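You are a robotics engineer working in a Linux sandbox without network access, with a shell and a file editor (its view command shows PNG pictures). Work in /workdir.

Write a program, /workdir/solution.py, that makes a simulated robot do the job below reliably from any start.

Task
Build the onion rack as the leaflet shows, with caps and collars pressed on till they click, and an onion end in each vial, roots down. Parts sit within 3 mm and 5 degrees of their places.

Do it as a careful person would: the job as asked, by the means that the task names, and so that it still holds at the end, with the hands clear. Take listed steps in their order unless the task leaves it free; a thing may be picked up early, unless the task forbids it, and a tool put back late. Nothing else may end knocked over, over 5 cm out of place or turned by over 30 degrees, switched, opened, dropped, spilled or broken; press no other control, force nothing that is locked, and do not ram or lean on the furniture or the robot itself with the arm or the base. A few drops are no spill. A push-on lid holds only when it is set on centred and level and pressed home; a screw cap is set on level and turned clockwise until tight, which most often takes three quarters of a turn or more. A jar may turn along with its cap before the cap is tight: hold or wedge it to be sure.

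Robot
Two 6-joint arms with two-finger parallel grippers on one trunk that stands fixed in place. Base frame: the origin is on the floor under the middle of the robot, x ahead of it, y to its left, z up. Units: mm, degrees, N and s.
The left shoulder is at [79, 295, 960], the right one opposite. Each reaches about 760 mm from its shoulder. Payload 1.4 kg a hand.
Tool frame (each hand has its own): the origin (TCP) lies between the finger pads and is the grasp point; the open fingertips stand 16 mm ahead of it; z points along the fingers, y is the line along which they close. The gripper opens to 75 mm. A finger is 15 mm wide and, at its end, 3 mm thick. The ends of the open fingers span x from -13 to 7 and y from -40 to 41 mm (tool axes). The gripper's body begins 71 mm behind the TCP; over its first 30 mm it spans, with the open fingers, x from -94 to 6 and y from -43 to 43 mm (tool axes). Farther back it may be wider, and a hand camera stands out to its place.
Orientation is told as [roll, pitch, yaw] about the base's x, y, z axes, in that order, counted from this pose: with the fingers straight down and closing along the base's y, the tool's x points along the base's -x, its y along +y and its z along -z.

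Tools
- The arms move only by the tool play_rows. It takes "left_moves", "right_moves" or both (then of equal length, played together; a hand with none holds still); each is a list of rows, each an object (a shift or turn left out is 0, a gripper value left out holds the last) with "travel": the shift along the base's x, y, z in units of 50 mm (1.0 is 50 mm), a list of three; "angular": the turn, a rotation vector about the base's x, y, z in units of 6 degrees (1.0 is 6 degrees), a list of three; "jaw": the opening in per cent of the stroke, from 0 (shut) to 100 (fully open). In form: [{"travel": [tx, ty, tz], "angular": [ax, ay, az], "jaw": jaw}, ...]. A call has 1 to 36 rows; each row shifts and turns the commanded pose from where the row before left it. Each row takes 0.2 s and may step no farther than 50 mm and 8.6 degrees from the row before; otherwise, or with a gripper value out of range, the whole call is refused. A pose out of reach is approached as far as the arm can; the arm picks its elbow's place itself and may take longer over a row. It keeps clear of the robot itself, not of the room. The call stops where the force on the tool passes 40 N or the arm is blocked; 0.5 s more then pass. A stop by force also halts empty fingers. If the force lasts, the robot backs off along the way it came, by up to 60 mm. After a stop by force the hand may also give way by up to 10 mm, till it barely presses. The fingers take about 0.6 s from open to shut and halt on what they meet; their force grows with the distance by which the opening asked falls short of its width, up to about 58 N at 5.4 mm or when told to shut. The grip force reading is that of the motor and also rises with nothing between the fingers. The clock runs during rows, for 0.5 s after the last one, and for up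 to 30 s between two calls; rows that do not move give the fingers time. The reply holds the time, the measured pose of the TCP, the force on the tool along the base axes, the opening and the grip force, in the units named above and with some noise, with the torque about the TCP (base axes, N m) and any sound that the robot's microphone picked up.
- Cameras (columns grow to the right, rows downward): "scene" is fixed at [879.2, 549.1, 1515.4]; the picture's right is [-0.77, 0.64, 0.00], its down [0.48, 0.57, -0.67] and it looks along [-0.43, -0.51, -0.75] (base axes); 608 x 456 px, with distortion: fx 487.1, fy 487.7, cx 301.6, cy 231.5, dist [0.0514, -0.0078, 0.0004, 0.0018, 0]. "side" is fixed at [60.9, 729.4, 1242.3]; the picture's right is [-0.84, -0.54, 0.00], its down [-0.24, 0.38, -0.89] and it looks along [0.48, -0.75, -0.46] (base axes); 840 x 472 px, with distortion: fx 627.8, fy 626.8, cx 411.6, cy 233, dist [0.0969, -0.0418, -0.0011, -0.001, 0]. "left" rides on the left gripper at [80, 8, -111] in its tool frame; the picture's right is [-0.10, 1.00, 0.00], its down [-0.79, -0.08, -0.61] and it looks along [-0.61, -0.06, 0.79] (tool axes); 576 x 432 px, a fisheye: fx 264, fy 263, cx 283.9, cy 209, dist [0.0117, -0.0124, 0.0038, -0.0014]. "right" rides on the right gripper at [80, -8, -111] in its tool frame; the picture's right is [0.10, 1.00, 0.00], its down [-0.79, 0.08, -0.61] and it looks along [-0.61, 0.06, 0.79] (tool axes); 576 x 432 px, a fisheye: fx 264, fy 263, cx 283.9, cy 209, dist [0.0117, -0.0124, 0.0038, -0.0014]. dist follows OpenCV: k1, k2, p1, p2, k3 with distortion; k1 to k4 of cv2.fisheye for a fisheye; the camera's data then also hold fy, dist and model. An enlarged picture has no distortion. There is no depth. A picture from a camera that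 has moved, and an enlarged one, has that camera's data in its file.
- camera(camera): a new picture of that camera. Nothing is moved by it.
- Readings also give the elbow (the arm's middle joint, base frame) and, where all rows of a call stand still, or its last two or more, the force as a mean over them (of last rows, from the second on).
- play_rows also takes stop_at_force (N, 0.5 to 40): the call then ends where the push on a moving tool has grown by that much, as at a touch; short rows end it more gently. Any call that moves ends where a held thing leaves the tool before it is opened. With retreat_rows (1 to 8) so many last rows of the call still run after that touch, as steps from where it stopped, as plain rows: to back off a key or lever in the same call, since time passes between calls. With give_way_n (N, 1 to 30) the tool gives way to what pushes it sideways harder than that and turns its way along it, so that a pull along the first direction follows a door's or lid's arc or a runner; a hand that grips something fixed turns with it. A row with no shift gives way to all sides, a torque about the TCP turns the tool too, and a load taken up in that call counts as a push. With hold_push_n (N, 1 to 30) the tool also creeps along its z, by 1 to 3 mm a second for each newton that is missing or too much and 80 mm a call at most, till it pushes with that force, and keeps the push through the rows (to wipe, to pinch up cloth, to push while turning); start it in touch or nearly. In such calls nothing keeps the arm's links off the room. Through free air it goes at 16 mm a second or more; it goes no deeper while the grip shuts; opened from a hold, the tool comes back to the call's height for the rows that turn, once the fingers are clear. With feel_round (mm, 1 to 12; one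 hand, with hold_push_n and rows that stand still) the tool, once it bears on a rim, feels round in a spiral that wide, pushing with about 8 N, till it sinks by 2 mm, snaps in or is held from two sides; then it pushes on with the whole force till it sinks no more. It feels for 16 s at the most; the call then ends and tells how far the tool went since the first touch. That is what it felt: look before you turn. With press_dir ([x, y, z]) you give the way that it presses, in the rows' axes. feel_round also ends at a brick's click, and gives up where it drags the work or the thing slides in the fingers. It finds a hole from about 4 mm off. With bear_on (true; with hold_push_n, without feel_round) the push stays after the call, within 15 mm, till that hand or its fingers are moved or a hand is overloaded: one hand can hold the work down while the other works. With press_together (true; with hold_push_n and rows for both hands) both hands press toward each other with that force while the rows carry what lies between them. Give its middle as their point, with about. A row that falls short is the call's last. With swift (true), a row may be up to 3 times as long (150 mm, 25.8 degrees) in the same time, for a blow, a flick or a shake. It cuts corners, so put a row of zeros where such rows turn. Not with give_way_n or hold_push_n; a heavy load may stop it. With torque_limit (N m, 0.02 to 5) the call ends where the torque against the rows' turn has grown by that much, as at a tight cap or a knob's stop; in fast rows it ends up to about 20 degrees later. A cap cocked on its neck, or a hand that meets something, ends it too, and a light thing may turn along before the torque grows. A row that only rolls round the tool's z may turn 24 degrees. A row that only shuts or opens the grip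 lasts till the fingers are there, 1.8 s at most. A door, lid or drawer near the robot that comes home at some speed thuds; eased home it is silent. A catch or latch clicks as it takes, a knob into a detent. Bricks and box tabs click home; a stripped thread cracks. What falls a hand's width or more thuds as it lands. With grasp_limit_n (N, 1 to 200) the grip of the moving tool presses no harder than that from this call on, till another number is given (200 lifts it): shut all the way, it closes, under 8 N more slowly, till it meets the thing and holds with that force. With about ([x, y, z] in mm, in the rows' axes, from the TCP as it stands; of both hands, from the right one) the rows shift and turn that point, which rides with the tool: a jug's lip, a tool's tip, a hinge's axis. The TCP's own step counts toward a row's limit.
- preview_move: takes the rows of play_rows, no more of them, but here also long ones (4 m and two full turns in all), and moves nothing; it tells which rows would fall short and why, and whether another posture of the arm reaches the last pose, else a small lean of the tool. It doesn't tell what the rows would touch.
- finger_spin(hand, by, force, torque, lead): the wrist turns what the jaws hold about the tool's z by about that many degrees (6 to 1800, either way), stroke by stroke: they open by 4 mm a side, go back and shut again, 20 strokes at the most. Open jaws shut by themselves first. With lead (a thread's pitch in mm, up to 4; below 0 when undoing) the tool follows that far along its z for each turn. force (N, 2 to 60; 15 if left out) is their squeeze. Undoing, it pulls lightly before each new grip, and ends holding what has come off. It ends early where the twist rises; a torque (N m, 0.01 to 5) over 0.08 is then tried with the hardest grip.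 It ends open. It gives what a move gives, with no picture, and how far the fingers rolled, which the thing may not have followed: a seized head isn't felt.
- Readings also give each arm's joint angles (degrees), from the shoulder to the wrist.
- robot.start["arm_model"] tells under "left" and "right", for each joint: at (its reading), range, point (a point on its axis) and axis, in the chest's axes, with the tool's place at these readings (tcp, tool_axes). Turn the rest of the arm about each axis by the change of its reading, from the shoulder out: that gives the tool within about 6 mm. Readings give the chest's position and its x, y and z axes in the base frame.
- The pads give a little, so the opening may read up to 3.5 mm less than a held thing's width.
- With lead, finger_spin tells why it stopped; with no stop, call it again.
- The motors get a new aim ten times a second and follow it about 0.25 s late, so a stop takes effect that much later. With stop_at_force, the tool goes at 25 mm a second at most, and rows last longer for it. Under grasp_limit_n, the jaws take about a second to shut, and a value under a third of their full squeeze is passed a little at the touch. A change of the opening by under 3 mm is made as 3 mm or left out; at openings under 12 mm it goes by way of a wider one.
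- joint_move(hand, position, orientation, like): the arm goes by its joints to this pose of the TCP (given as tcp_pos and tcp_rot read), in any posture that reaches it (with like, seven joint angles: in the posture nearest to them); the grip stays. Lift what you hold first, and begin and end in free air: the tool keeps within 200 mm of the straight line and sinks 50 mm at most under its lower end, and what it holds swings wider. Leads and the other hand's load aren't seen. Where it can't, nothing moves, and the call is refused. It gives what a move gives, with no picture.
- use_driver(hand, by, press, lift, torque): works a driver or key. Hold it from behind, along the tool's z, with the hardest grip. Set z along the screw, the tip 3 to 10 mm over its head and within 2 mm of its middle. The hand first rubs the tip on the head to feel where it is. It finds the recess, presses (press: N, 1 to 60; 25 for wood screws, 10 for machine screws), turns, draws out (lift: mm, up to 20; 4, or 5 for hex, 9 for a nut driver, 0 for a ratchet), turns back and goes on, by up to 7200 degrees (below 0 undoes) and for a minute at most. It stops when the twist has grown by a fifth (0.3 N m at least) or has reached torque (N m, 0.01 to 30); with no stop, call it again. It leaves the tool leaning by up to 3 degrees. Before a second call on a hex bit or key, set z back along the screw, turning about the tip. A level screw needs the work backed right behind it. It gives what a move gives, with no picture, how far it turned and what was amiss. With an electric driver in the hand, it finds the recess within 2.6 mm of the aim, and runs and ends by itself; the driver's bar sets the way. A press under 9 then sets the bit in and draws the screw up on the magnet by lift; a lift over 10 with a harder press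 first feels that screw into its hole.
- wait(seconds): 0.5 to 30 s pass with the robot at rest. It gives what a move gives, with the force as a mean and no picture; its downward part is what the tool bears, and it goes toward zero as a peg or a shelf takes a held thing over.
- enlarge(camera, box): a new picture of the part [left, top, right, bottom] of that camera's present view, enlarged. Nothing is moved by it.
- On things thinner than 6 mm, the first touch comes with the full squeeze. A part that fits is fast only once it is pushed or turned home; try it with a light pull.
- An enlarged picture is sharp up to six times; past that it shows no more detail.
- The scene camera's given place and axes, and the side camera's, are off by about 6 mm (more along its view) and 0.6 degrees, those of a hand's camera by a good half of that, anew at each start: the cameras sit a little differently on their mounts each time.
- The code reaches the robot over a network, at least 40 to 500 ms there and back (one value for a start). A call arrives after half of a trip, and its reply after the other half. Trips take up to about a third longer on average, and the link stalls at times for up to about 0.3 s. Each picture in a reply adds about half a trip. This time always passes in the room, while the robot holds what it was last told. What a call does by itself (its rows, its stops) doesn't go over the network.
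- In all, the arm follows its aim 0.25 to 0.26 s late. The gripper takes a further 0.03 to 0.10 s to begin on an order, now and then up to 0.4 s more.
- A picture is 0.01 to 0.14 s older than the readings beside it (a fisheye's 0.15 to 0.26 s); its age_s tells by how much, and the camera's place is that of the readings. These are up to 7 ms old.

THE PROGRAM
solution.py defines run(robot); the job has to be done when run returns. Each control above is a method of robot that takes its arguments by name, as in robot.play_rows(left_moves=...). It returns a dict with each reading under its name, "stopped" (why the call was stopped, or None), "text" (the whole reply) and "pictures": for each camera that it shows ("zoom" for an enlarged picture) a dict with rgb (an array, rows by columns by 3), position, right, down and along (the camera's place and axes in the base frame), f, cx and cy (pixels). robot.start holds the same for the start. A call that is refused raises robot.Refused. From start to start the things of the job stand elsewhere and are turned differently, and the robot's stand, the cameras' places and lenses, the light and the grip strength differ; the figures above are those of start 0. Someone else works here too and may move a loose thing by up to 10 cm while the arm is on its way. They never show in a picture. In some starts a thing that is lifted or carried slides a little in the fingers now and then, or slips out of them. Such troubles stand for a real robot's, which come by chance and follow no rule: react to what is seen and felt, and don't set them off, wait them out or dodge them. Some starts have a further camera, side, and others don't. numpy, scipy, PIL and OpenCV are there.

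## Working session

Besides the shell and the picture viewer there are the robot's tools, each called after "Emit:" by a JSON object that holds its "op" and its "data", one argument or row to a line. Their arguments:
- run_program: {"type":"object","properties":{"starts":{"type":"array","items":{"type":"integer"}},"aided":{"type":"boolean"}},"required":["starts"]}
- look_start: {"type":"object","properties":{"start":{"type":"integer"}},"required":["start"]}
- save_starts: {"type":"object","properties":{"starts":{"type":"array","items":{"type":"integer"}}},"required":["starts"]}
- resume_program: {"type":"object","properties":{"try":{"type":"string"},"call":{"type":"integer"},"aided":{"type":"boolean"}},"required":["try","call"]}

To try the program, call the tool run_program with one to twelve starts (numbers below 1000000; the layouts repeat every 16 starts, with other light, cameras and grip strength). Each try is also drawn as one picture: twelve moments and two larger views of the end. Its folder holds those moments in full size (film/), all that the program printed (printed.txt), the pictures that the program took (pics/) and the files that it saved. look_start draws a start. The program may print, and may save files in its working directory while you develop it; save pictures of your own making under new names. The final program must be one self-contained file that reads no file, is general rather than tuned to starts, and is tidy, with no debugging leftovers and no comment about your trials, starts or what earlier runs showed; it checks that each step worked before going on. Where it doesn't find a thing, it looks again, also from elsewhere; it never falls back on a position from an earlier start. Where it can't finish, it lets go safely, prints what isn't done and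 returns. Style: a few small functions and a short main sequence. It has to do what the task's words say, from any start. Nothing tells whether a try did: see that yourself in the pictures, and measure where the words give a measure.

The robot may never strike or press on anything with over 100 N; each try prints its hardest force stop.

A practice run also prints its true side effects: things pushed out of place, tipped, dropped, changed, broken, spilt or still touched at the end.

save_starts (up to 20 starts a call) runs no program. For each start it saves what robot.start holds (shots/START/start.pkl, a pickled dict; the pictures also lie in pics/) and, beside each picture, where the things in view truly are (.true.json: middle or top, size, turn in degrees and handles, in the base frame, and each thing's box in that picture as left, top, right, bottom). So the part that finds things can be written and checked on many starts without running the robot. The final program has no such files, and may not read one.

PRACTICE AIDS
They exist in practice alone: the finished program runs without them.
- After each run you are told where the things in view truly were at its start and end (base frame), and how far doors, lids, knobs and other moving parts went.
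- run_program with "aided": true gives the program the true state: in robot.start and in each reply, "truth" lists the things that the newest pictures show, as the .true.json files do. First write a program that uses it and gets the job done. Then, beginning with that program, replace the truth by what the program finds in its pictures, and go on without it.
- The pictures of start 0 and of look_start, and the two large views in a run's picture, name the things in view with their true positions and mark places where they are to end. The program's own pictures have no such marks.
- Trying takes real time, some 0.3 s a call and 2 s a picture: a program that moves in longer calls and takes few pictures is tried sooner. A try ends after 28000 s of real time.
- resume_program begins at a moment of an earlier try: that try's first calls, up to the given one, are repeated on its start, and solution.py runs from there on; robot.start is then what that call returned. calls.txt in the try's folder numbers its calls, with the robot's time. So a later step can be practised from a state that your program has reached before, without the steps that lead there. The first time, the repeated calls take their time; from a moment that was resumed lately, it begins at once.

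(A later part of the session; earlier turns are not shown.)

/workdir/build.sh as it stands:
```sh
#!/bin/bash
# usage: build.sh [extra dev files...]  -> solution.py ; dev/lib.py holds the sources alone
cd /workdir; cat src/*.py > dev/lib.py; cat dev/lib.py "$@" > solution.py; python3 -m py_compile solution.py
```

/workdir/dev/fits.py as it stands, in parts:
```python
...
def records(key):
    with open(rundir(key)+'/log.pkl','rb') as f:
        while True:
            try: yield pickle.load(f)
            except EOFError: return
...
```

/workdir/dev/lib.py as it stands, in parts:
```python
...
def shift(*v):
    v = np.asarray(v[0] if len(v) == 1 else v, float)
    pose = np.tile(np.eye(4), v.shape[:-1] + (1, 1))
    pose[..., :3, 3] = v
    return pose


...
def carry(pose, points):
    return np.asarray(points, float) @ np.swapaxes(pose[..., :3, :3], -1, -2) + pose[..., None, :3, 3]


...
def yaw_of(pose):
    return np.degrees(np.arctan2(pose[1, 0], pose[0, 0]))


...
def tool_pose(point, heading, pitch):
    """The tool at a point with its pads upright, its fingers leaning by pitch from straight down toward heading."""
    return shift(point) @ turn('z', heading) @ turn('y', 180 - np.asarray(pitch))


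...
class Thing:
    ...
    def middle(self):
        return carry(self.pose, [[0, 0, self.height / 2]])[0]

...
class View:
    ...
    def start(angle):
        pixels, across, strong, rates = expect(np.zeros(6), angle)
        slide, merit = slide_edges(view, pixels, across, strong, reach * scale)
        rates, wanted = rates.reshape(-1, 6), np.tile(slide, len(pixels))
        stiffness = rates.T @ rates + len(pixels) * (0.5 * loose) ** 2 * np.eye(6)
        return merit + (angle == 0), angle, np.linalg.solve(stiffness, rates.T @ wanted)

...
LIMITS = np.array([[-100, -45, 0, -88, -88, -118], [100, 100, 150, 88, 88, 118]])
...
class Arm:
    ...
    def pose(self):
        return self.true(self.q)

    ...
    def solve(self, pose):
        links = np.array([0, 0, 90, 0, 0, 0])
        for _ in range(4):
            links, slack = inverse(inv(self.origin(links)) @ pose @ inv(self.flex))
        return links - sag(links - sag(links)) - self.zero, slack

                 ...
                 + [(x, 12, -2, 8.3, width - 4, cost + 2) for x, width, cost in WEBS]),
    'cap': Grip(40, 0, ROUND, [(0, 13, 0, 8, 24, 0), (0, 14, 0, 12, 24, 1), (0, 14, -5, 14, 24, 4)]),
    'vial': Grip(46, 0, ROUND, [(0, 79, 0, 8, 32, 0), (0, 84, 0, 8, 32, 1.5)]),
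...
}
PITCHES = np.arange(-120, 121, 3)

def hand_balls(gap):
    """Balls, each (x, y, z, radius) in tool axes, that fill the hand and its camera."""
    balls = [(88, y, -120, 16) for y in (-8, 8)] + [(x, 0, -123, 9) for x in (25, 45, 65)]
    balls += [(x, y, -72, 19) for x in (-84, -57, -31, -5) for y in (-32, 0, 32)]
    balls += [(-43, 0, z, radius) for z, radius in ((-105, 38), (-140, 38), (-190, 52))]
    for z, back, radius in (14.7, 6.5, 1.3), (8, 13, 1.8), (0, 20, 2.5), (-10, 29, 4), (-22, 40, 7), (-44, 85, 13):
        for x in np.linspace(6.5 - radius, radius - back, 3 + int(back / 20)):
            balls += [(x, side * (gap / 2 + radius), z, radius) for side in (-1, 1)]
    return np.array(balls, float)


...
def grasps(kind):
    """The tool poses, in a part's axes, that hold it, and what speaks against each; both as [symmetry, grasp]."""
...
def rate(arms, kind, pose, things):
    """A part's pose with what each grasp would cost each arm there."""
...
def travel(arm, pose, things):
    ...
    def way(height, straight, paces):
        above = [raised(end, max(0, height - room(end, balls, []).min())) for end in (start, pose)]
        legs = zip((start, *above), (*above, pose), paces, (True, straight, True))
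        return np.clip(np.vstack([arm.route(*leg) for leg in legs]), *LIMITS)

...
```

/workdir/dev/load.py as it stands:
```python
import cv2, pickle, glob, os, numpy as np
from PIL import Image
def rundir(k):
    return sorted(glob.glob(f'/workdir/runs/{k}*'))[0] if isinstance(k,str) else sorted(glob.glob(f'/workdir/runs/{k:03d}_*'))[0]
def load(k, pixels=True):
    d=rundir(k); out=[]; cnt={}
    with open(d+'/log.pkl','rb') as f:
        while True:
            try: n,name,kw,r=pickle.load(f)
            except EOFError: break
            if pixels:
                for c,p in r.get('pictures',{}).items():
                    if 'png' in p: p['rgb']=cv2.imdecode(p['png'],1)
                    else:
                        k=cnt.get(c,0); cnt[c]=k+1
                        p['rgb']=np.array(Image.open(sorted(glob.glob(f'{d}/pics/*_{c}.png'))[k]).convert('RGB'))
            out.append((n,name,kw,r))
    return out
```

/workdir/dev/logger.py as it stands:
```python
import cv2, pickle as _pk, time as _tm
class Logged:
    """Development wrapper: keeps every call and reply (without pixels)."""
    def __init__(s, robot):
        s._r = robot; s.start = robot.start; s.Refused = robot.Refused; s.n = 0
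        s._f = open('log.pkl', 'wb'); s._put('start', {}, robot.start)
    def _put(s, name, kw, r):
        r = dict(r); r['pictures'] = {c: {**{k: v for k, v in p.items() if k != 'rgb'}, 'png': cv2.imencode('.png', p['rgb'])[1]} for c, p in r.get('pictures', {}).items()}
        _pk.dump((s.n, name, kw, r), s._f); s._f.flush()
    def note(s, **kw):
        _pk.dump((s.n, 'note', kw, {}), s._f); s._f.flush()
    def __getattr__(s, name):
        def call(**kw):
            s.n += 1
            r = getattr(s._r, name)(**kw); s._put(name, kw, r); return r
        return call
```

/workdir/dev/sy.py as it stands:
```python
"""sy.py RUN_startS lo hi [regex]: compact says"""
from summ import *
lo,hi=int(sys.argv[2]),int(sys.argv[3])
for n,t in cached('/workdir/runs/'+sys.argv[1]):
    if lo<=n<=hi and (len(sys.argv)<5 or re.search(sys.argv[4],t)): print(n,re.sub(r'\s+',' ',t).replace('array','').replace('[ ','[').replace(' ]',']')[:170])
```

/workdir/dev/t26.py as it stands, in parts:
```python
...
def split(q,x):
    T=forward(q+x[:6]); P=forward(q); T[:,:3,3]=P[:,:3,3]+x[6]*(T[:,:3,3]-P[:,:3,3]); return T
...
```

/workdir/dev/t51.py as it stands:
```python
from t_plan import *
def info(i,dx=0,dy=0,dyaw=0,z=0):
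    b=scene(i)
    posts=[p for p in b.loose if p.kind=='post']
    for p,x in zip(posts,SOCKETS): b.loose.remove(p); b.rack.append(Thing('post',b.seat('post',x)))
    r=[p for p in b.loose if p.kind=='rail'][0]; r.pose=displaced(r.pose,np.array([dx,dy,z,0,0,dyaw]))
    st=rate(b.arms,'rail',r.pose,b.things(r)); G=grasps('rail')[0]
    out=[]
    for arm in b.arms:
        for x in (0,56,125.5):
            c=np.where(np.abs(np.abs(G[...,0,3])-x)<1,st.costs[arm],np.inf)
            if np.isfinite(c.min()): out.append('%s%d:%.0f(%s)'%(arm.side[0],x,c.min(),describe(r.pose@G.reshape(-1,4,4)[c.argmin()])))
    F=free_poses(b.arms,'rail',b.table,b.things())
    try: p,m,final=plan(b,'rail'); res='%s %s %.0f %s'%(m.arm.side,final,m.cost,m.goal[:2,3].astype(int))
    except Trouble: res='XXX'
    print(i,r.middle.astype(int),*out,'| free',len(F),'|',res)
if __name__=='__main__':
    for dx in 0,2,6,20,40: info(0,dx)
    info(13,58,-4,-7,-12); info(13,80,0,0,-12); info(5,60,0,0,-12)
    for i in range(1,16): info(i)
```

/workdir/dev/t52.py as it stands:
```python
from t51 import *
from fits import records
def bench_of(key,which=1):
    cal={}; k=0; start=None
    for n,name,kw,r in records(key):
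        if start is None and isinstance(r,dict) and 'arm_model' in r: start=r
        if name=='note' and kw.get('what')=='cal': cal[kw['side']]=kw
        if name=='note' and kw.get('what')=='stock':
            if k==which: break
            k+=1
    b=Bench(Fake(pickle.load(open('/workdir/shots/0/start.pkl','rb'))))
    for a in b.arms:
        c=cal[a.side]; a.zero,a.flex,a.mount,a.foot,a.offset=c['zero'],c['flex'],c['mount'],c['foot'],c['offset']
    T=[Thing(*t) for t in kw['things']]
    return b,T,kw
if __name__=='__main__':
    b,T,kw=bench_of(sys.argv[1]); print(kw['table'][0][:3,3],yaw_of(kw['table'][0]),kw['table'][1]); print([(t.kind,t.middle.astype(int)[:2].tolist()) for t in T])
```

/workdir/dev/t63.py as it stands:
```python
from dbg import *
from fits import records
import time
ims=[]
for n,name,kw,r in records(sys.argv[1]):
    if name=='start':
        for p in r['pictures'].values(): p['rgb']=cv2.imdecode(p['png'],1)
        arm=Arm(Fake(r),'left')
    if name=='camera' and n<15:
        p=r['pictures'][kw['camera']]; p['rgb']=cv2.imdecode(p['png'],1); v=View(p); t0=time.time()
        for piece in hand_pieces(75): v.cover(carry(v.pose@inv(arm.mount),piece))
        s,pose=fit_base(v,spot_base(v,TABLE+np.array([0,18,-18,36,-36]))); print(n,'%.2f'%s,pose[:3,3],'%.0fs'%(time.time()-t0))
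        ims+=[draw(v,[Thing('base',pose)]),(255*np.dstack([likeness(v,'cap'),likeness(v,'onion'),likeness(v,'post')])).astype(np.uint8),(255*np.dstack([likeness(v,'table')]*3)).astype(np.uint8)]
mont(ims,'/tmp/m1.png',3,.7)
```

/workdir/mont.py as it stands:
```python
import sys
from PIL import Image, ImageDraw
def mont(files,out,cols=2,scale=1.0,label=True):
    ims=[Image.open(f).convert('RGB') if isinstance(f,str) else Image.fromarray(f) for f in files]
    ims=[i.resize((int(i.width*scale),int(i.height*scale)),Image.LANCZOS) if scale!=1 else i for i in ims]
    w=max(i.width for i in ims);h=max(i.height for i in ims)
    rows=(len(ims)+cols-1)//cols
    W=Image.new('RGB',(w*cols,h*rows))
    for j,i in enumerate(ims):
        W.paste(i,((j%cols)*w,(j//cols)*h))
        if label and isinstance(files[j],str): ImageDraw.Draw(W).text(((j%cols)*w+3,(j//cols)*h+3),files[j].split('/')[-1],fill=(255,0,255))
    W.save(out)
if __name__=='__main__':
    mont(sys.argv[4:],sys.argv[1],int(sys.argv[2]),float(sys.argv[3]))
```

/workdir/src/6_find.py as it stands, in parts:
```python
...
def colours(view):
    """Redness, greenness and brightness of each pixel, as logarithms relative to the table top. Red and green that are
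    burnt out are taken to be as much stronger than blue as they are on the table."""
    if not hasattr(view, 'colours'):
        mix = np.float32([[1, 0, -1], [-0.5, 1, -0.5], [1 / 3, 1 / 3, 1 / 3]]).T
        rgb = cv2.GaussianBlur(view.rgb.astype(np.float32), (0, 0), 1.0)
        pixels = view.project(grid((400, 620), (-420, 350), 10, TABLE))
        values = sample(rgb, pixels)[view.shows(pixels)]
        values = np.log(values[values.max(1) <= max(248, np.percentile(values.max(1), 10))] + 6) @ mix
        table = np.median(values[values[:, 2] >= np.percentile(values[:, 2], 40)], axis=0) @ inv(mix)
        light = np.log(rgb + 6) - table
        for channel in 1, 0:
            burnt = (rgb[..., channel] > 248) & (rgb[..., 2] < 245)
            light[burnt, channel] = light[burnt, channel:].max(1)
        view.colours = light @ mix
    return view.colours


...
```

View /tmp/m1.png

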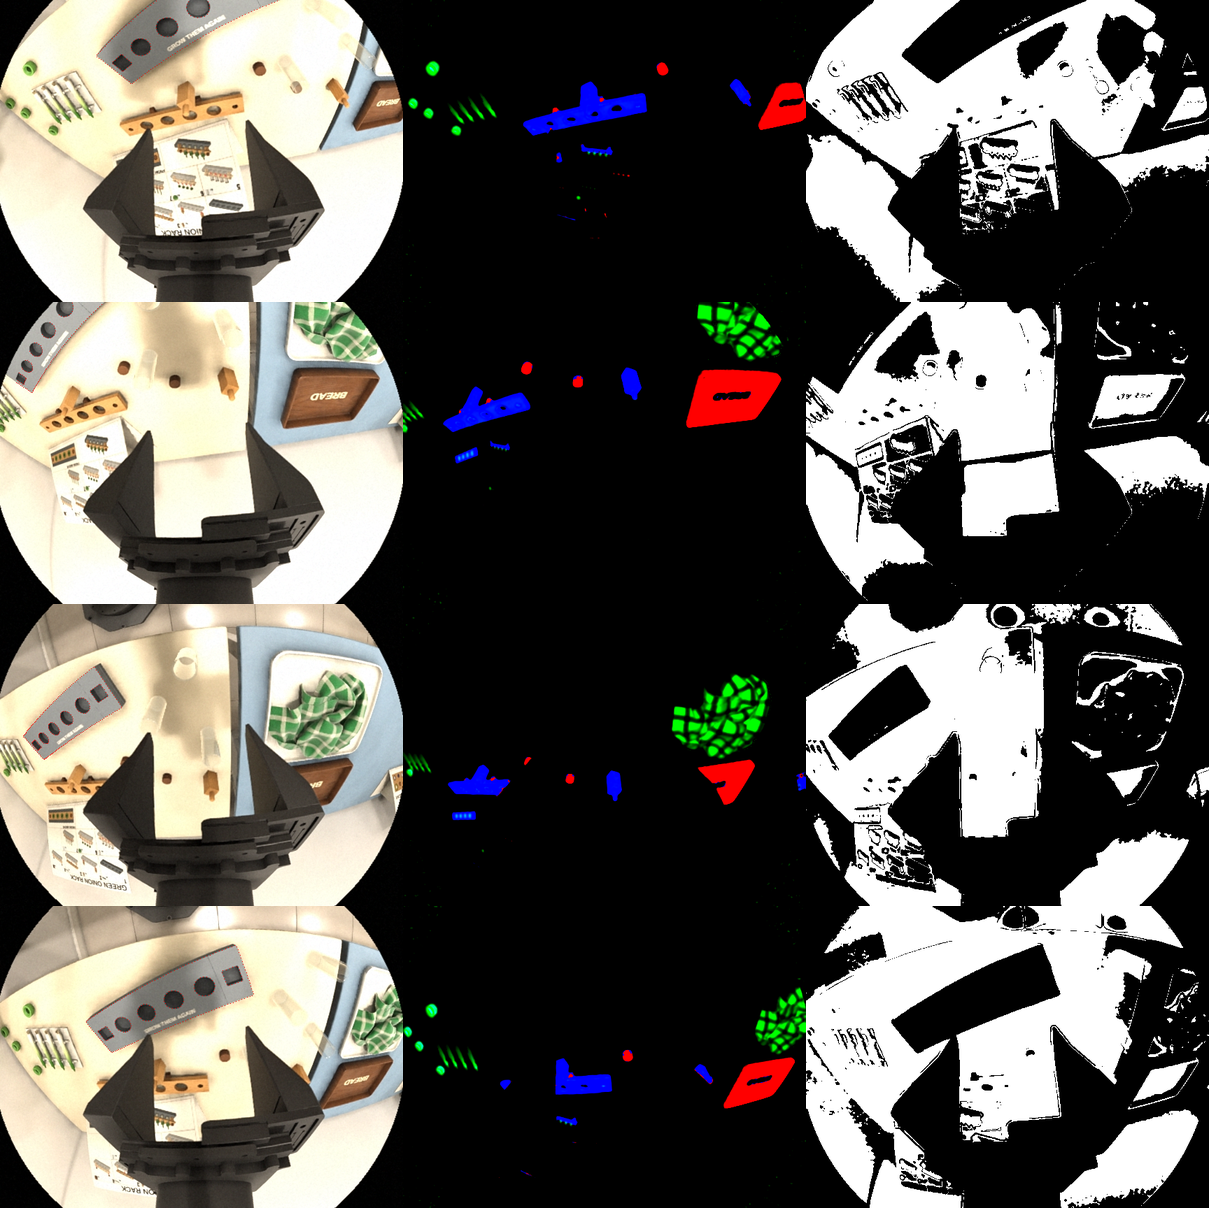

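```bash
cd /workdir && python - <<'EOF'
p='src/6_find.py'; s=open(p).read()
s=s.replace("""            burnt = (rgb[..., channel] > 248) & (rgb[..., 2] < 245)
            light[burnt, channel] = light[burnt, channel:].max(1)
""","""            burnt = (rgb[..., channel] > 248) & (rgb[..., 2] < 232)
            light[burnt, channel] = light[burnt, channel:channel + 2].max(1)
""").replace("""Red and green that are
    burnt out are taken to be as much stronger than blue as they are on the table.""","""Red or green that is
    burnt out is taken to outdo the next channel as it does on the table.""")
open(p,'w').write(s)
EOF
./build.sh dev/logger.py dev/hooks.py; cd dev; export OMP_NUM_THREADS=1 OPENBLAS_NUM_THREADS=1; python t63.py 028_start107; python sy.py 028_start96 0 99999 'cap|STOCK|CAL' | cut -c1-260 | head -30;  python sy.py 028_start128 0 99999 'cap|CAL' | cut -c1-260 | head -30
```

```text
4 0.94 [385.72  58.69 739.54] 1s
7 0.95 [387.52  47.36 742.1 ] 0s
10 0.96 [390.58  50.76 746.22] 1s
13 0.98 [384.7   56.95 741.87] 1s
31 CAL left zero [-0.1 -0. -0.2 -0.2 0.7 -3.8] offset [0.3 1.4 1.1 -0.1 -0.8 -0.1] foot [0. -0. 0.1 0. 0. -0.] shares [0.98, 0.96, 0.94, 0.97, 0.99, 0.94, 0.97, 0.99, 0.97, 
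62 CAL right zero [0. -0.1 -0.3 -0.7 -0.6 0.4] offset [-2.6 0.1 -1.1 0.1 -1. 0.1] foot [2.9 -1.3 0.1 -0. 0. 0.3] shares [0.97, 0.93, 0.83, 0.93, 0.95, 0.87, 0.95, 0.97, 0.93
62 STOCK 9s base [532.1 -42.3 754.] [] rack 1 rail[687, 42] post[412, 254] post[415, -72] cap[510, 300] cap[774, 240] collar[421, -3] collar[432, -214] collar[405, -128] col
154 STOCK 6s base [532. -42.6 754.] [0.81, 0.79, 0.8, 0.83] rack 3 cap[509, 300] cap[774, 240] collar[405, -130] collar[421, -3] collar[432, -214] collar[398, -373] onion[604
215 STOCK 6s base [531.9 -42.4 754.] [0.81, 0.8, 0.8, 0.84] rack 3 cap[509, 301] cap[776, 241] collar[421, -3] collar[432, -214] collar[405, -129] collar[398, -374] onion[571
254 PLAN cap left final [509 301 748] -> [520 90 824] cost 2.3 pitch 18>18 hold [-2.3 -0.8 20.6] t=542 cpu 1
274 TROUBLE no hand can take the next cap to its place
303 STOCK 6s base [531.8 -41.7 754.] [0.84, 0.84, 0.82, 0.83] rack 5 cap[775, 240] collar[421, -3] collar[433, -215] collar[398, -374] collar[405, -130] onion[570, -310] onio
303 TROUBLE no hand can take the next cap to its place
333 STOCK 6s base [531.6 -42. 754.] [0.84, 0.84, 0.83, 0.83] rack 5 cap[773, 240] collar[432, -214] collar[421, -3] collar[405, -129] collar[399, -373] onion[603, -382] onion
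333 TROUBLE no hand can take the next cap to its place
363 STOCK 5s base [531.5 -41.7 754.] [0.84, 0.84, 0.8, 0.83] rack 5 cap[774, 240] collar[405, -130] collar[432, -215] collar[421, -2] collar[398, -373] onion[571, -309] onion
363 TROUBLE no hand can take the next cap to its place
393 STOCK 6s base [531.6 -42.1 754.] [0.84, 0.84, 0.82, 0.83] rack 5 cap[774, 240] collar[421, -3] collar[405, -130] collar[432, -215] collar[398, -373] onion[587, -345] onio
393 TROUBLE no hand can take the next cap to its place
423 STOCK 6s base [532.7 -42.2 754.] [0.84, 0.84, 0.83, 0.83] rack 5 cap[774, 240] collar[421, -3] collar[398, -374] collar[406, -130] collar[433, -215] onion[570, -309] onio
423 TROUBLE no hand can take the next cap to its place
453 STOCK 6s base [531.5 -42.1 754.] [0.85, 0.85, 0.83, 0.82] rack 5 cap[773, 239] collar[421, -3] collar[432, -214] collar[399, -374] collar[405, -130] onion[604, -382] onio
453 TROUBLE no hand can take the next cap to its place
483 STOCK 6s base [531.6 -41.9 754.] [0.85, 0.84, 0.8, 0.82] rack 5 cap[774, 239] collar[405, -130] collar[421, -3] collar[432, -214] collar[398, -374] onion[605, -382] onion
483 TROUBLE no hand can take the next cap to its place
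513 STOCK 6s base [531.2 -42.1 754.] [0.84, 0.83, 0.84, 0.83] rack 5 cap[774, 240] collar[421, -3] collar[405, -130] collar[432, -214] collar[398, -374] onion[588, -345] onio
513 TROUBLE no hand can take the next cap to its place
543 STOCK 6s base [531.7 -42. 754.] [0.85, 0.84, 0.83, 0.83] rack 5 cap[774, 240] collar[433, -215] collar[405, -130] collar[398, -374] collar[421, -3] onion[570, -310] onion
543 TROUBLE no hand can take the next cap to its place
573 STOCK 5s base [531.5 -41.8 754.] [0.85, 0.84, 0.83, 0.82] rack 5 cap[774, 239] collar[405, -130] collar[432, -213] collar[421, -3] collar[399, -373] onion[574, -307] onio
573 TROUBLE no hand can take the next cap to its place
573 TROUBLE not every cap could be put in
31 CAL left zero [-0.1 -0.1 -0.3 0. 0.7 -4.] offset [-0.3 0.7 1.3 -0.1 -0.8 -0.1] foot [0. -0. 0.1 0. 0. -0.] shares [0.96, 0.88, 0.87, 0.91, 0.98, 0.82, 0.94, 0.97, 0.87, 0
62 CAL right zero [0. -0.2 -0.2 -0.7 -0.7 0.6] offset [-3. -0. -0.3 0.1 -1. 0.1] foot [4.4 -1.9 0.1 -0. 0. 0.4] shares [0.99, 0.97, 0.92, 0.97, 0.99, 0.94, 0.98, 0.99, 0.93,
62 STOCK 9s base [532.6 -41.7 754.] [] rack 1 rail[687, 42] post[415, -71] post[412, 254] cap[510, 300] cap[774, 241] collar[421, -3] collar[432, -214] collar[405, -129] col
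154 STOCK 6s base [532.4 -41.2 754.] [0.8, 0.83, 0.82, 0.82] rack 3 cap[509, 301] cap[774, 241] collar[406, -129] collar[434, -214] collar[422, -3] collar[400, -373] onion[57
215 STOCK 6s base [532.7 -42.5 754.] [0.81, 0.83, 0.88, 0.8] rack 3 cap[509, 301] cap[774, 242] collar[422, -3] collar[432, -214] collar[406, -129] collar[400, -373] onion[57
245 PLAN cap left final [509 301 748] -> [519 91 824] cost 2.3 pitch 18>18 hold [-2.3 -0.8 20.6] t=518 cpu 1
266 TROUBLE no hand can take the next cap to its place
295 STOCK 5s base [532.7 -42.2 754.] [0.79, 0.71, 0.85, 0.85] rack 5 cap[774, 242] collar[406, -130] collar[434, -214] collar[399, -373] collar[421, -2] onion[572, -309] onio
295 PLAN cap left final [774 242 748] -> [544 -173 824] cost 17.5 pitch 54>54 hold [-14. 2.5 18.2] t=578 cpu 0
```

View /tmp/m1.png

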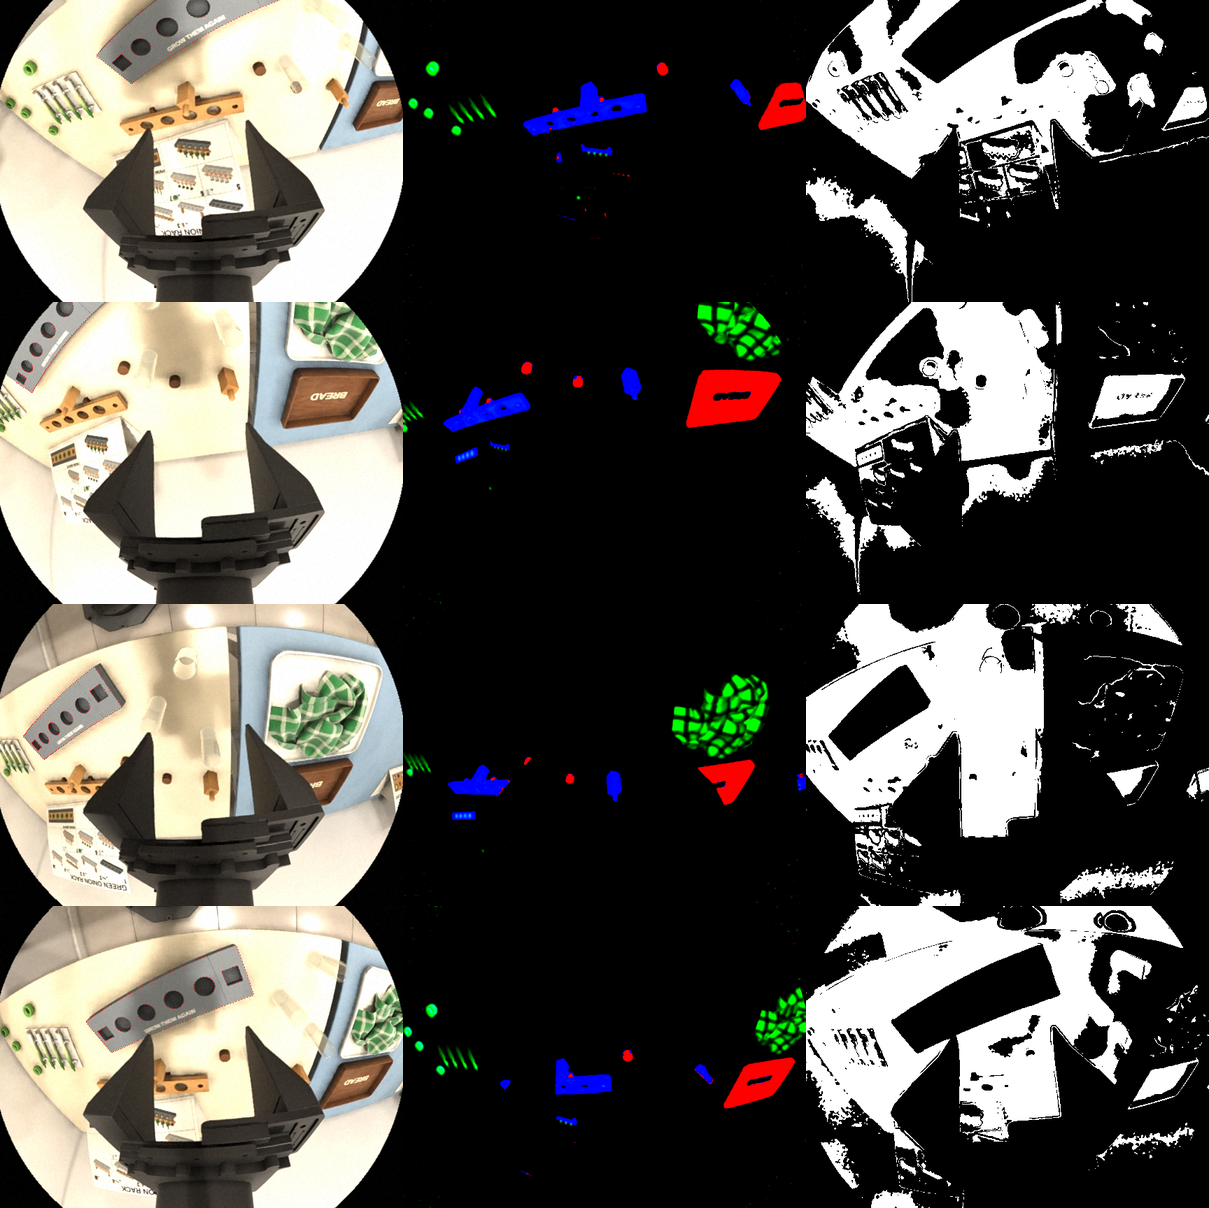

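```bash
cd /workdir/dev; export OMP_NUM_THREADS=1 OPENBLAS_NUM_THREADS=1; for k in 028_start128 028_start144 027_start80 027_start112; do python sy.py $k 0 99999 | grep -A5 'PLAN cap left [a-z]* \[77' | cut -c1-220; done; cat > t64.py <<'EOF'
from t52 import *
for key in '028_start96','028_start128','028_start144','027_start80','027_start112':
    b,T,kw=bench_of(key,0); a=b.arms[0]; cap=max([t for t in T if t.kind=='cap'],key=lambda t:t.middle[0]); o=[]
    for z,p in (14,54),(14,55),(15,56),(15.5,57):
        G=cap.pose@tool_pose([0,0,z],np.arange(-30,30,2.)-yaw_of(cap.pose),p)@shift(5,0,-14)
        far=[a.solve(shift(d,0,0)@G)[1].max() for d in np.arange(-10,20,.5)]
        o.append('p%d reach+%.1f cam %.1f'%(p,np.arange(-10,20,.5)[np.array(far)>2].max(),carry(G[0],[[88,0,-120]])[0,2]-740))
    print(key,cap.middle,o)
EOF
python t64.py
```

```text
295 PLAN cap left final [774 242 748] -> [544 -173 824] cost 17.5 pitch 54>54 hold [-14. 2.5 18.2] t=578 cpu 0
304  picked: moved [-2.5 -3.2 -2.4] share 0.81 gap 22.4 load [-1.5 0. -0.6] true (([1.5, -0.9, 1.4]), 2)
306  sight load 1.00 [-1.1 -0.3 -0.8 0. -0.2 0.] rack 0.59 [-1.7 2.3 -0.3] tilt 1 true (([-1. , 2.1, -0.5]), 1)
308  sight load 1.00 [0.3 0.1 -0.5 -0. 0.2 0.] rack 0.65 [-0.4 0.9 0.3] tilt 1 true (([-1.4, 1.8, 0.]), 0)
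311  enter True h -0.3 [-0.3 -0.4 -0.4 -0.4 0. -0.3] F [0.7, -1.7, 4.0] gap 22.4 clicks 0 true (([-0.5, 1.5, 1.1]), 1)
314  press True h -0.2 [-0.1 -0.7 -0.4 -1.2 0.1 -0.4] F [1.0, -2.5, 1.3] gap 22.4 clicks 1 true (([-0.5, 1.5, 0.1]), 1)
266 PLAN cap left final [775 242 748] -> [546 -172 824] cost 17.5 pitch 54>54 hold [-14.3 0. 18.2] t=557 cpu 0
274  picked: moved [-2. -1.4 -3.1] share 0.79 gap 22.6 load [1.5 0. 0.6] true (([-2.2, 1. , 2.4]), 1)
276  sight load 0.95 [1.5 -0.1 -3.8 -0.1 1.5 0.1] rack 0.57 [-3.8 0.4 -0.9] tilt 1 true (([-0.5, -0.7, -0.1]), 1)
278  sight load 0.95 [-0. 0. -0.1 0. 0. -0.] rack 0.62 [-1.6 1.8 -0.4] tilt 1 true (([-1.6, 0.2, 1.]), 1)
281  enter True h 0.0 [0.3 0.4 -0. 0.1 0.1 -0.] F [0.3, -0.8, 3.8] gap 22.6 clicks 0 true (([-1.5, 0.5, 2.1]), 0)
284  press True h -0.2 [1.4 -0.5 -0.2 -0.2 0.1 -0.2] F [-0.3, -0.2, 0.4] gap 22.6 clicks 1 true (([-0.5, 0.5, 0.1]), 0)
146 PLAN cap left final [773 242 748] -> [542 -173 824] cost 17.2 pitch 54>54 hold [-14.3 0. 18.2] t=266 cpu 0
154  picked: moved [-2.4 -2.8 -2.1] share 0.86 gap 22.4 load [-1.5 0. -2.1] true (([4.6, -2.6, 0.5]), 0)
156  sight load 0.96 [0.4 -0.3 2.1 0.2 -0.9 -0.2] rack 0.65 [-3.7 3. 0.5] tilt 0 true (([-3.8, 2.3, 0.5]), 0)
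158  sight load 0.96 [0.1 -0. -0. -0. -0. 0.] rack 0.65 [-0.1 0.5 0.4] tilt 1 true (([-4.4, 3. , 0.6]), 0)
161  enter False h 7.2 [0.3 -1.2 7.1 -0.3 -0.2 -0.] F [-2.0, 2.4, 5.2] gap 22.4 clicks 0 true (([-3.4, 1.3, 10.2]), 0)
165  sight load 0.96 [0.2 0. -0.3 0. -0.1 -0.] rack 0.70 [3.1 -2.5 -0.9] tilt 1 true (([-1.2, 0.1, 0.8]), 0)
146 PLAN cap left final [773 241 748] -> [544 -172 824] cost 17.1 pitch 54>54 hold [-14.3 0. 18.2] t=304 cpu 0
154  picked: moved [-2.5 -1.1 -2.1] share 0.87 gap 22.4 load [5.3 0. -0.1] true (([-0.6, 0.4, 1.3]), 1)
156  sight load 0.98 [1.1 0. -1.4 -0.3 -0.3 0.5] rack 0.64 [-2.2 0.3 -0.9] tilt 1 true (([-1.3, -0.4, -0.]), 1)
158  sight load 0.98 [-0. 0. 0. -0. 0. 0.1] rack 0.63 [-2.8 2.2 0.1] tilt 1 true (([-2.4, 1.8, 0.6]), 1)
161  enter False h 7.9 [1.6 -1.6 7.7 -0.6 -0.6 0.] F [-3.6, 1.6, 5.2] gap 22.4 clicks 0 true (([-1.4, -0.6, 10.1]), 1)
165  sight load 0.97 [0. -0.1 0. 0. -0. -0.] rack 0.66 [3.2 -1. 0.9] tilt 1 true (([-1.1, 0.6, 0.8]), 0)
028_start96 [774.32 240.37 748.69] ['p54 reach+-1.0 cam 17.3', 'p55 reach+2.0 cam 14.5', 'p56 reach+5.0 cam 12.6', 'p57 reach+7.5 cam 10.3']
028_start128 [774.29 241.41 748.68] ['p54 reach+1.0 cam 17.3', 'p55 reach+4.0 cam 14.5', 'p56 reach+7.0 cam 12.6', 'p57 reach+9.5 cam 10.3']
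028_start144 [774.41 241.74 748.65] ['p54 reach+1.5 cam 17.3', 'p55 reach+4.5 cam 14.4', 'p56 reach+7.5 cam 12.6', 'p57 reach+10.0 cam 10.2']
027_start80 [773.61 242.59 748.71] ['p54 reach+1.0 cam 17.3', 'p55 reach+4.0 cam 14.5', 'p56 reach+7.0 cam 12.6', 'p57 reach+10.0 cam 10.3']
027_start112 [773.97 241.5  748.66] ['p54 reach+1.5 cam 17.3', 'p55 reach+4.0 cam 14.4', 'p56 reach+7.0 cam 12.6', 'p57 reach+10.0 cam 10.3']
```

```bash
cd /workdir/dev; export OMP_NUM_THREADS=1 OPENBLAS_NUM_THREADS=1; cat > t65.py <<'EOF'
from dbg import *
from fits import records
import glob,os
for d in sorted(glob.glob('/workdir/runs/02[2378]*')):
    key=os.path.basename(d); prev=None; last=''
    for n,name,kw,r in records(key):
        if name=='note' and kw.get('what')=='say': last=kw['text'][:50]
        if name=='play_rows':
            side='left' if 'left_moves' in kw else 'right'
            if r['stopped'] and 'left the tool' not in r['stopped']:
                rows=kw[side+'_moves']
                print(key,n,side,len(rows),r['stopped'][:110],'|',r[side+'_tcp_pos'],r[side+'_tcp_rot'],r[side+'_ft_force'],r[side+'_joint angles'],'|',last)
EOF
python t65.py | cut -c1-400
```

```text
027_start97 419 right 25 stopped in row 5 (right hand): the arm was blocked; the commanded pose is now the measured one | [474.6, -542.8, 840.6] [-2.7, -8.3, 10.8] [6.4, -4.5, 0.6] [-28.2, 52.8, 0.0, 59.0, 60.1, 86.8, -38.6] |   picked: moved [-1.7 -0.6  0.5] share 0.78 gap 32
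```

```bash
cd /workdir/dev; export OMP_NUM_THREADS=1 OPENBLAS_NUM_THREADS=1; grep -l "stopped on its way" ../runs/02*/printed.txt; cat > t65.py <<'EOF'
from dbg import *
from fits import records
for key in sys.argv[1:]:
    hist=[]
    for n,name,kw,r in records(key):
        if name=='play_rows': hist.append((n,kw,r))
        if name=='note' and kw.get('what')=='say' and 'stopped on' in kw['text']:
            for n,kw,r in hist[-2:]:
                side='left' if 'left_moves' in kw else 'right'; rows=kw[side+'_moves']
                print(key,n,side,len(rows),r['stopped'],'|',r[side+'_tcp_pos'],r[side+'_tcp_rot'],r[side+'_ft_force'],r[side+'_joint angles'],r[side+'_elbow'],[l for l in r['text'].split('\n') if 'short' in l])
            print(np.round([np.r_[np.array(x['travel'])*50,np.array(x['angular'])*6] for x in rows[:10]]).astype(int).tolist())
EOF
python t65.py 027_start97 028_start104 028_start110| cut -c1-600
```

```text
../runs/022_start63/printed.txt
../runs/027_start97/printed.txt
../runs/028_start104/printed.txt
../runs/028_start110/printed.txt
027_start97 418 right 7 None | [472.0, -544.1, 785.0] [-2.6, -8.3, 10.8] [-0.6, 0.1, -3.0] [-28.5, 56.0, 0.0, 66.0, 49.9, 86.8, -38.9] [270.1, -414.1, 1108.0] []
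027_start97 419 right 25 stopped in row 5 (right hand): the arm was blocked; the commanded pose is now the measured one | [474.6, -542.8, 840.6] [-2.7, -8.3, 10.8] [6.4, -4.5, 0.6] [-28.2, 52.8, 0.0, 59.0, 60.1, 86.8, -38.6] [263.0, -409.0, 1120.2] []
[[0, 0, 7, 0, 0, 0], [0, 1, 18, 0, 0, 0], [1, 1, 24, 0, 0, 0], [1, 2, 24, 0, 0, 0], [1, 2, 17, 0, 0, 0], [-1, 1, -2, 1, 1, 0], [3, 3, 7, -1, -1, 0], [5, 12, 1, 0, 0, 1], [8, 20, 1, 0, 0, 2], [9, 29, 2, 0, -1, 2]]
028_start104 367 right 8 None | [411.9, -388.2, 780.5] [-1.2, 17.1, -31.2] [1.4, 0.4, -2.7] [-17.0, 57.7, 0.0, 70.4, 68.9, 87.0, 13.5] [292.0, -371.1, 1100.8] []
028_start104 368 right 34 None | [413.0, -385.8, 887.2] [-1.2, 17.1, -30.9] [0.0, -1.5, -3.6] [-16.7, 50.0, 0.0, 59.6, 87.3, 87.0, 13.6] [273.1, -364.0, 1130.0] ['right hand out of reach, approached as far as the arm can: row 6 (row 6: joint 4 at its end (1 is at the shoulder); short by 6.0 mm and 0.0 degrees)']
[[0, 0, 5, 0, 0, 0], [0, 1, 14, 0, 0, 0], [0, 1, 22, 0, 0, 0], [0, 1, 25, 0, 0, 0], [0, 1, 25, 0, 0, 0], [1, 0, 21, 0, 0, 0], [11, -3, 9, -1, -3, 0], [4, -1, 3, 0, -1, 0], [-5, 4, 0, 1, 1, 1], [-6, 9, 5, 1, 0, 1]]
028_start110 269 left 10 None | [254.2, 402.0, 888.8] [-1.4, -32.1, -25.8] [3.4, 0.4, 0.0] [-40.5, -16.7, 0.0, 140.8, 43.2, 60.3, -63.3] [17.8, 263.8, 1212.9] []
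028_start110 271 left 10 None | [216.5, 308.1, 946.0] [1.3, -19.4, -8.8] [0.7, 1.7, -1.2] [-2.6, -35.7, 0.0, 136.5, 59.9, 87.5, -10.7] [-74.2, 293.9, 1174.1] ["left hand out of reach, approached as far as the arm can: row 6 (row 6: the arm would meet the robot's body; short by 15.0 mm and 3.0 degrees)"]
[[0, 0, 0, 0, 0, 0], [-1, -9, 7, 0, 3, 1], [-6, -25, 13, 1, 5, 4], [-13, -30, 19, 2, 4, 6], [-16, -25, 18, 3, 1, 7], [-13, -14, 13, 2, -1, 5], [-5, -4, 4, 1, -1, 2], [0, 0, 0, 0, 0, 0], [0, 0, 0, 0, 0, 0], [0, 0, 0, 0, 0, 0]]
028_start110 391 right 8 None | [462.0, -67.6, 884.8] [0.0, -8.1, 46.9] [-0.5, 0.4, -1.7] [30.7, 49.7, 0.0, 54.4, 68.1, 87.8, -16.0] [250.0, -187.0, 1131.0] []
028_start110 392 right 25 None | [500.7, -354.9, 900.1] [8.2, 2.1, -12.6] [-2.1, 0.8, -0.3] [-10.4, 58.7, 0.0, 36.1, 87.0, 81.7, 2.2] [301.0, -344.0, 1097.0] ['right hand out of reach, approached as far as the arm can: row 12 (row 12: joint 4 at its end (1 is at the shoulder); short by 12.0 mm and 2.0 degrees)']
[[0, -1, 9, 0, 0, 0], [1, -5, -7, 0, 1, -2], [4, -10, 0, 0, 1, -2], [7, -17, 0, 0, 1, -4], [8, -23, 0, 0, 1, -5], [8, -29, 0, 0, 2, -6], [7, -33, 0, 0, 2, -7], [4, -36, 0, 1, 2, -7], [2, -37, 0, 1, 2, -8], [-2, -37, 1, 1, 2, -8]]
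```

```bash
cd /workdir/dev; python - <<'EOF'
import pickle
s=pickle.load(open('/workdir/shots/0/start.pkl','rb'))
print(s['arm_model']['left']['range'], s['arm_model']['right']['range'])
EOF
python sy.py 028_start108 0 99999 | grep -B24 -A3 'collar does not' | cut -c1-230
```

```text
[[-148.0, 173.0], [-88.0, 118.0], [0.0, 0.0], [2.0, 175.0], [-88.0, 88.0], [2.0, 178.0], [-118.0, 118.0]] [[-148.0, 173.0], [-88.0, 118.0], [0.0, 0.0], [2.0, 175.0], [-88.0, 88.0], [2.0, 178.0], [-118.0, 118.0]]
290  press True h 3.9 [0.1 -0.2 3.8 0.3 0.3 -1.] F [-8.7, 5.5, -1.8] gap 32.5 clicks 1 true (([-0.1, -0.9, 3.5]), 0)
293 PLAN collar right final [651 -379 749] -> [504 -30 835] cost 2.0 pitch 33>33 hold [-4.3 0.8 21.7] t=549 cpu 0
302  picked: moved [-0.2 1.2 -1.1] share 0.75 gap 32.5 load [1.8 0. 0.3] true (([0.7, 1.9, 0.1]), 1)
304  sight load 0.79 [0.2 0.3 -0.2 -0. 0.1 0.] rack 0.72 [-0.7 -0.3 -0.9] tilt 8 true (([-1.4, -0.3, -0.5]), 9)
306  sight load 0.79 [0. -0.3 -0.1 0.6 0. -0.4] rack 0.75 [-0.7 -1.5 0.7] tilt 9 true (([-1.5, -1.4, 0.9]), 9)
309  enter True h 1.0 [0.9 -1.1 0.9 -0.3 0. -0.2] F [-3.5, -1.4, 2.1] gap 32.5 clicks 0 true (([-1. , -2. , 1.5]), 0)
312  press True h -0.5 [2.5 0.1 -0.6 0.1 -0.2 0.1] F [0.0, 0.9, -0.1] gap 32.5 clicks 1 true (([-0. , -1. , 0.5]), 1)
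315 PLAN collar right final [705 -458 749] -> [503 -88 835] cost 3.7 pitch 48>48 hold [-5.9 1. 20.4] t=642 cpu 0
323  picked: moved [-0.6 1.1 -2.3] share 0.84 gap 31.9 load [3.9 0. 0.3] true None
325  sight load 0.82 [0.1 0.3 0.5 0.1 -0. -0.1] rack 0.68 [2.4 1.5 -0.3] tilt 8 true (([-7.3, 52.2, -39.4]), 0)
327  sight load 0.90 [0. -0. -0.1 -0. -0.1 0.] rack 0.71 [-0.6 0.2 -0.4] tilt 8 true (([-7.5, 54.5, -24.]), 0)
330  enter False h 6.4 [5.2 3. 6. 0.5 -1.3 -0.] F [-2.1, -1.2, 3.3] gap 31.9 clicks 0 true (([-1.9, 56. , 0.4]), 0)
334  sight load 0.85 [0. -0. -0.1 0.1 -0. -0.1] rack 0.70 [1.3 -0. 0.2] tilt 7 true (([-7. , 52.2, -35.7]), 0)
336  sight load 0.87 [0. 0.1 0. -0.1 0.2 0.2] rack 0.71 [-0.1 0.8 -0.6] tilt 8 true (([-8.9, 55.1, -23.5]), 0)
339  enter False h 6.7 [4.7 3.9 6.4 0.6 -1.2 0.1] F [-3.7, -1.3, 4.2] gap 31.9 clicks 0 true (([-2.3, 56. , 0.6]), 0)
343  sight load 0.85 [-0. 0. 0. -0. -0.2 0.] rack 0.71 [-1.6 -1.1 1.3] tilt 8 true (([-7.1, 49.1, -33.4]), 0)
345  sight load 0.89 [0.1 -0. -0. 0.1 0.1 -0.1] rack 0.71 [-0.2 0.3 -0.7] tilt 8 true (([-5.7, 50.2, -27.6]), 0)
348  enter False h 6.9 [0.8 5.3 6.6 1.3 -0.1 0.3] F [-2.7, -1.3, 5.1] gap 31.9 clicks 0 true (([-1.6, 56. , 0.3]), 0)
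352  sight load 0.82 [-0. -0.1 -0. 0. 0. -0.] rack 0.71 [1.9 0.5 -0.2] tilt 8 true (([-7.1, 58.3, -36.]), 0)
354  sight load 0.86 [0. -0. 0. -0. 0.1 0.] rack 0.71 [-0.3 0. -0.3] tilt 8 true (([-8.4, 57.9, -24.7]), 0)
357  enter False h 6.7 [5.6 0.1 6.3 0. -1.5 0.] F [-4.7, -2.4, 5.0] gap 31.9 clicks 0 true (([-1.4, 56. , 0.6]), 0)
361  sight load 0.86 [-0. 0. -0.1 0.1 -0.1 -0.1] rack 0.71 [-0.4 -0.2 0.8] tilt 8 true (([-7.8, 53.5, -34.8]), 0)
363  sight load 0.88 [-0. -0. 0.1 -0.1 0.1 0.1] rack 0.72 [-0.3 0. -0.4] tilt 8 true (([-8. , 51.9, -25.1]), 0)
366  enter False h 6.6 [3.8 1.5 6.3 0.1 -1.2 0.2] F [0.0, -0.6, 3.5] gap 31.9 clicks 0 true (([-2.1, 56. , 0.5]), 0)
368 TROUBLE the collar does not go into its place
410 STOCK 2s base [503.2 -59.4 754.] [0.67, 0.65, 0.64, 0.68] rack 13 onion[496, -410] onion[456, -297] onion[484, -373] onion[471, -334]
418  set down collar load 0.88 [0.1 -0. -0. 0.1 0.1 -0.1] true None
418 PLAN collar right final [375 -90 749] -> [504 -87 835] cost 1.5 pitch 18>18 hold [-1.2 2.1 22.6] t=861 cpu 1
```

```bash
cd /workdir; cat runs/019*/printed.txt runs/02[2378]*/printed.txt | grep -a "Looking again" | sort | uniq -c | sort -rn; cat dev/summ.py; python - <<'EOF'
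p='src/5_plan.py'; s=open(p).read()
s=s.replace("PITCHES = np.arange(-120, 121, 3)","PITCHES = np.r_[-120:121:3, 55]  # at 55, the camera just clears the table beside a cap")
s=s.replace("balls = [(88, y, -120, 16) for y in (-8, 8)]","balls = [(88, y, -120, 14) for y in (-10, 10)]")
s=s.replace("(0, 14, -5, 14, 24, 4)]","(0, 14.5, -5, 14, 24, 4)]")
s=s.replace("for leg in legs]), *LIMITS)","for leg in legs]), *(LIMITS - arm.lag))")
open(p,'w').write(s)
EOF
./build.sh dev/logger.py dev/hooks.py; awk 'length>120' dev/lib.py; cd dev;  export OMP_NUM_THREADS=1 OPENBLAS_NUM_THREADS=1; cat > t64.py <<'EOF'
from t52 import *
for key in '028_start96','028_start128':
    b,T,kw=bench_of(key,2); a=b.arms[0]; cap=max([t for t in T if t.kind=='cap'],key=lambda t:t.middle[0])
    for d in (-4,0,1,2,3,4):
        r=rate([a],'cap',shift(d,0,0)@cap.pose,[t for t in T if t is not cap]).costs[a]; k=np.unravel_index(r.argmin(),r.shape); G=cap.pose@grasps('cap')[0][k]
        print(key,cap.middle+[d,0,0],'%.1f'%r.min(),'pitch %.0f'%-np.degrees(np.arctan2(G[2,0],-G[2,2])))
EOF
python t64.py
```

```text
     17 Looking again: the fingers did not close properly on the rail.
     12 Looking again: no hand can take the next cap to its place.
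      9 Looking again: the cap is not where it was seen.
      8 Looking again: there is no room to put the rail down.
      8 Looking again: there is no room to put the post down.
      8 Looking again: no hand can take the next rail to its place.
      6 Looking again: the rail cannot be put in as it now sits in the hand.
      5 Looking again: the rack is not where it was seen.
      5 Looking again: the onion slipped out of the fingers.
      5 Looking again: the onion is not where it was seen.
      4 Looking again: the right arm was stopped on its way.
      4 Looking again: the rail slipped out of the fingers.
      4 Looking again: the onion does not go into its place.
      4 Looking again: the fingers did not close properly on the onion.
      4 Looking again: the collar is not where it was seen.
      2 Looking again: the rail cannot be gripped as planned.
      2 Looking again: the post is not in the hand as it was gripped.
      2 Looking again: the onion cannot be put in as it now sits in the hand.
      2 Looking again: no loose onion is to be seen.
      1 Looking again: the vial is not where it was seen.
      1 Looking again: the rail is not in the hand as it was gripped.
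      1 Looking again: the rail does not go into its place.
      1 Looking again: the post cannot be put in as it now sits in the hand.
      1 Looking again: the fingers did not close properly on the vial.
      1 Looking again: the collar does not go into its place.
      1 Looking again: the cap does not go into its place.
"""summ.py RUN [-all]: one line per move; only the moves that needed a retry unless -all"""
import sys,re,glob,pickle,os
def says(d):
    out=[]
    with open(d+'/log.pkl','rb') as f:
        while True:
            try: n,name,kw,r=pickle.load(f)
            except Exception: break
            if name=='note' and kw.get('what')=='say': out.append((n,kw['text']))
            elif name=='play_rows' and (r['stopped'] or 'short by' in r['text']): out.append((n,'STOP '+str(r['stopped'] or 'short')[:60]))
    return out
def cached(d):
    c=d+'/says.pkl'
    if not os.path.exists(c): pickle.dump(says(d),open(c,'wb'))
    return pickle.load(open(c,'rb'))
def true(t):
    m=re.search(r'true \(array\(\[(.*?)\]\), (\d+)',t)
    return '(%s;%s)'%(','.join('%.0f'%float(x) for x in m.group(1).split(',')),m.group(2)) if m else '()'
if __name__=='__main__':
  for d in sorted(glob.glob('/workdir/runs/%s*'%sys.argv[1])):
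    print('==',d[-7:]); lines=[]
    for n,t in cached(d):
        w=t.split()
        if w[0]=='PLAN': lines.append('%d %s %s%s p%s'%(n,w[1],w[2][0],'' if w[3]=='final' else '*',re.search(r'pitch (\S+)',t).group(1)))
        elif not lines: continue
        elif w[0]=='picked:': lines[-1]+=' pk%s g%s'%(re.search(r'share 0?(\S+)',t).group(1),re.search(r'gap (\d+)',t).group(1))
        elif w[0]=='sight': last=' s%s/%s%s'%(w[2].lstrip('0'),re.search(r'rack 0?(\S+)',t).group(1),true(t)); lines[-1]=re.sub(r' s\S+$','',lines[-1])+last
        elif w[0] in('enter','sink','press'):
            if w[1]=='False': lines[-1]+=' %s!%s'%(w[0][0].upper(),w[3])
            else: lines[-1]+=' '+w[0][0].upper()
        elif w[0]=='CHECK': lines[-1]+=' %s%s'%('ok' if t.endswith('calls 1 ok') else '!'+w[-1],w[2].lstrip('0'))
        elif w[0]=='set': lines[-1]+=' down'+true(t)
        elif w[0] in('TROUBLE','STOP'): lines[-1]+=' !%d:%s'%(n,'_'.join(w[1:])[:34])
    for l in lines:
        if '!' in l or '-all' in sys.argv: print(l[:260])
028_start96 [772.01 241.69 748.66] 8.9 pitch 55
028_start96 [776.01 241.69 748.66] inf pitch -120
028_start96 [777.01 241.69 748.66] inf pitch -120
028_start96 [778.01 241.69 748.66] inf pitch -120
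028_start96 [779.01 241.69 748.66] inf pitch -120
028_start96 [780.01 241.69 748.66] inf pitch -120
028_start128 [770.97 242.8  748.69] 6.0 pitch 55
028_start128 [774.97 242.8  748.69] 9.5 pitch 55
028_start128 [775.97 242.8  748.69] 10.4 pitch 55
028_start128 [776.97 242.8  748.69] 11.0 pitch 55
028_start128 [777.97 242.8  748.69] inf pitch -120
028_start128 [778.97 242.8  748.69] inf pitch -120
```

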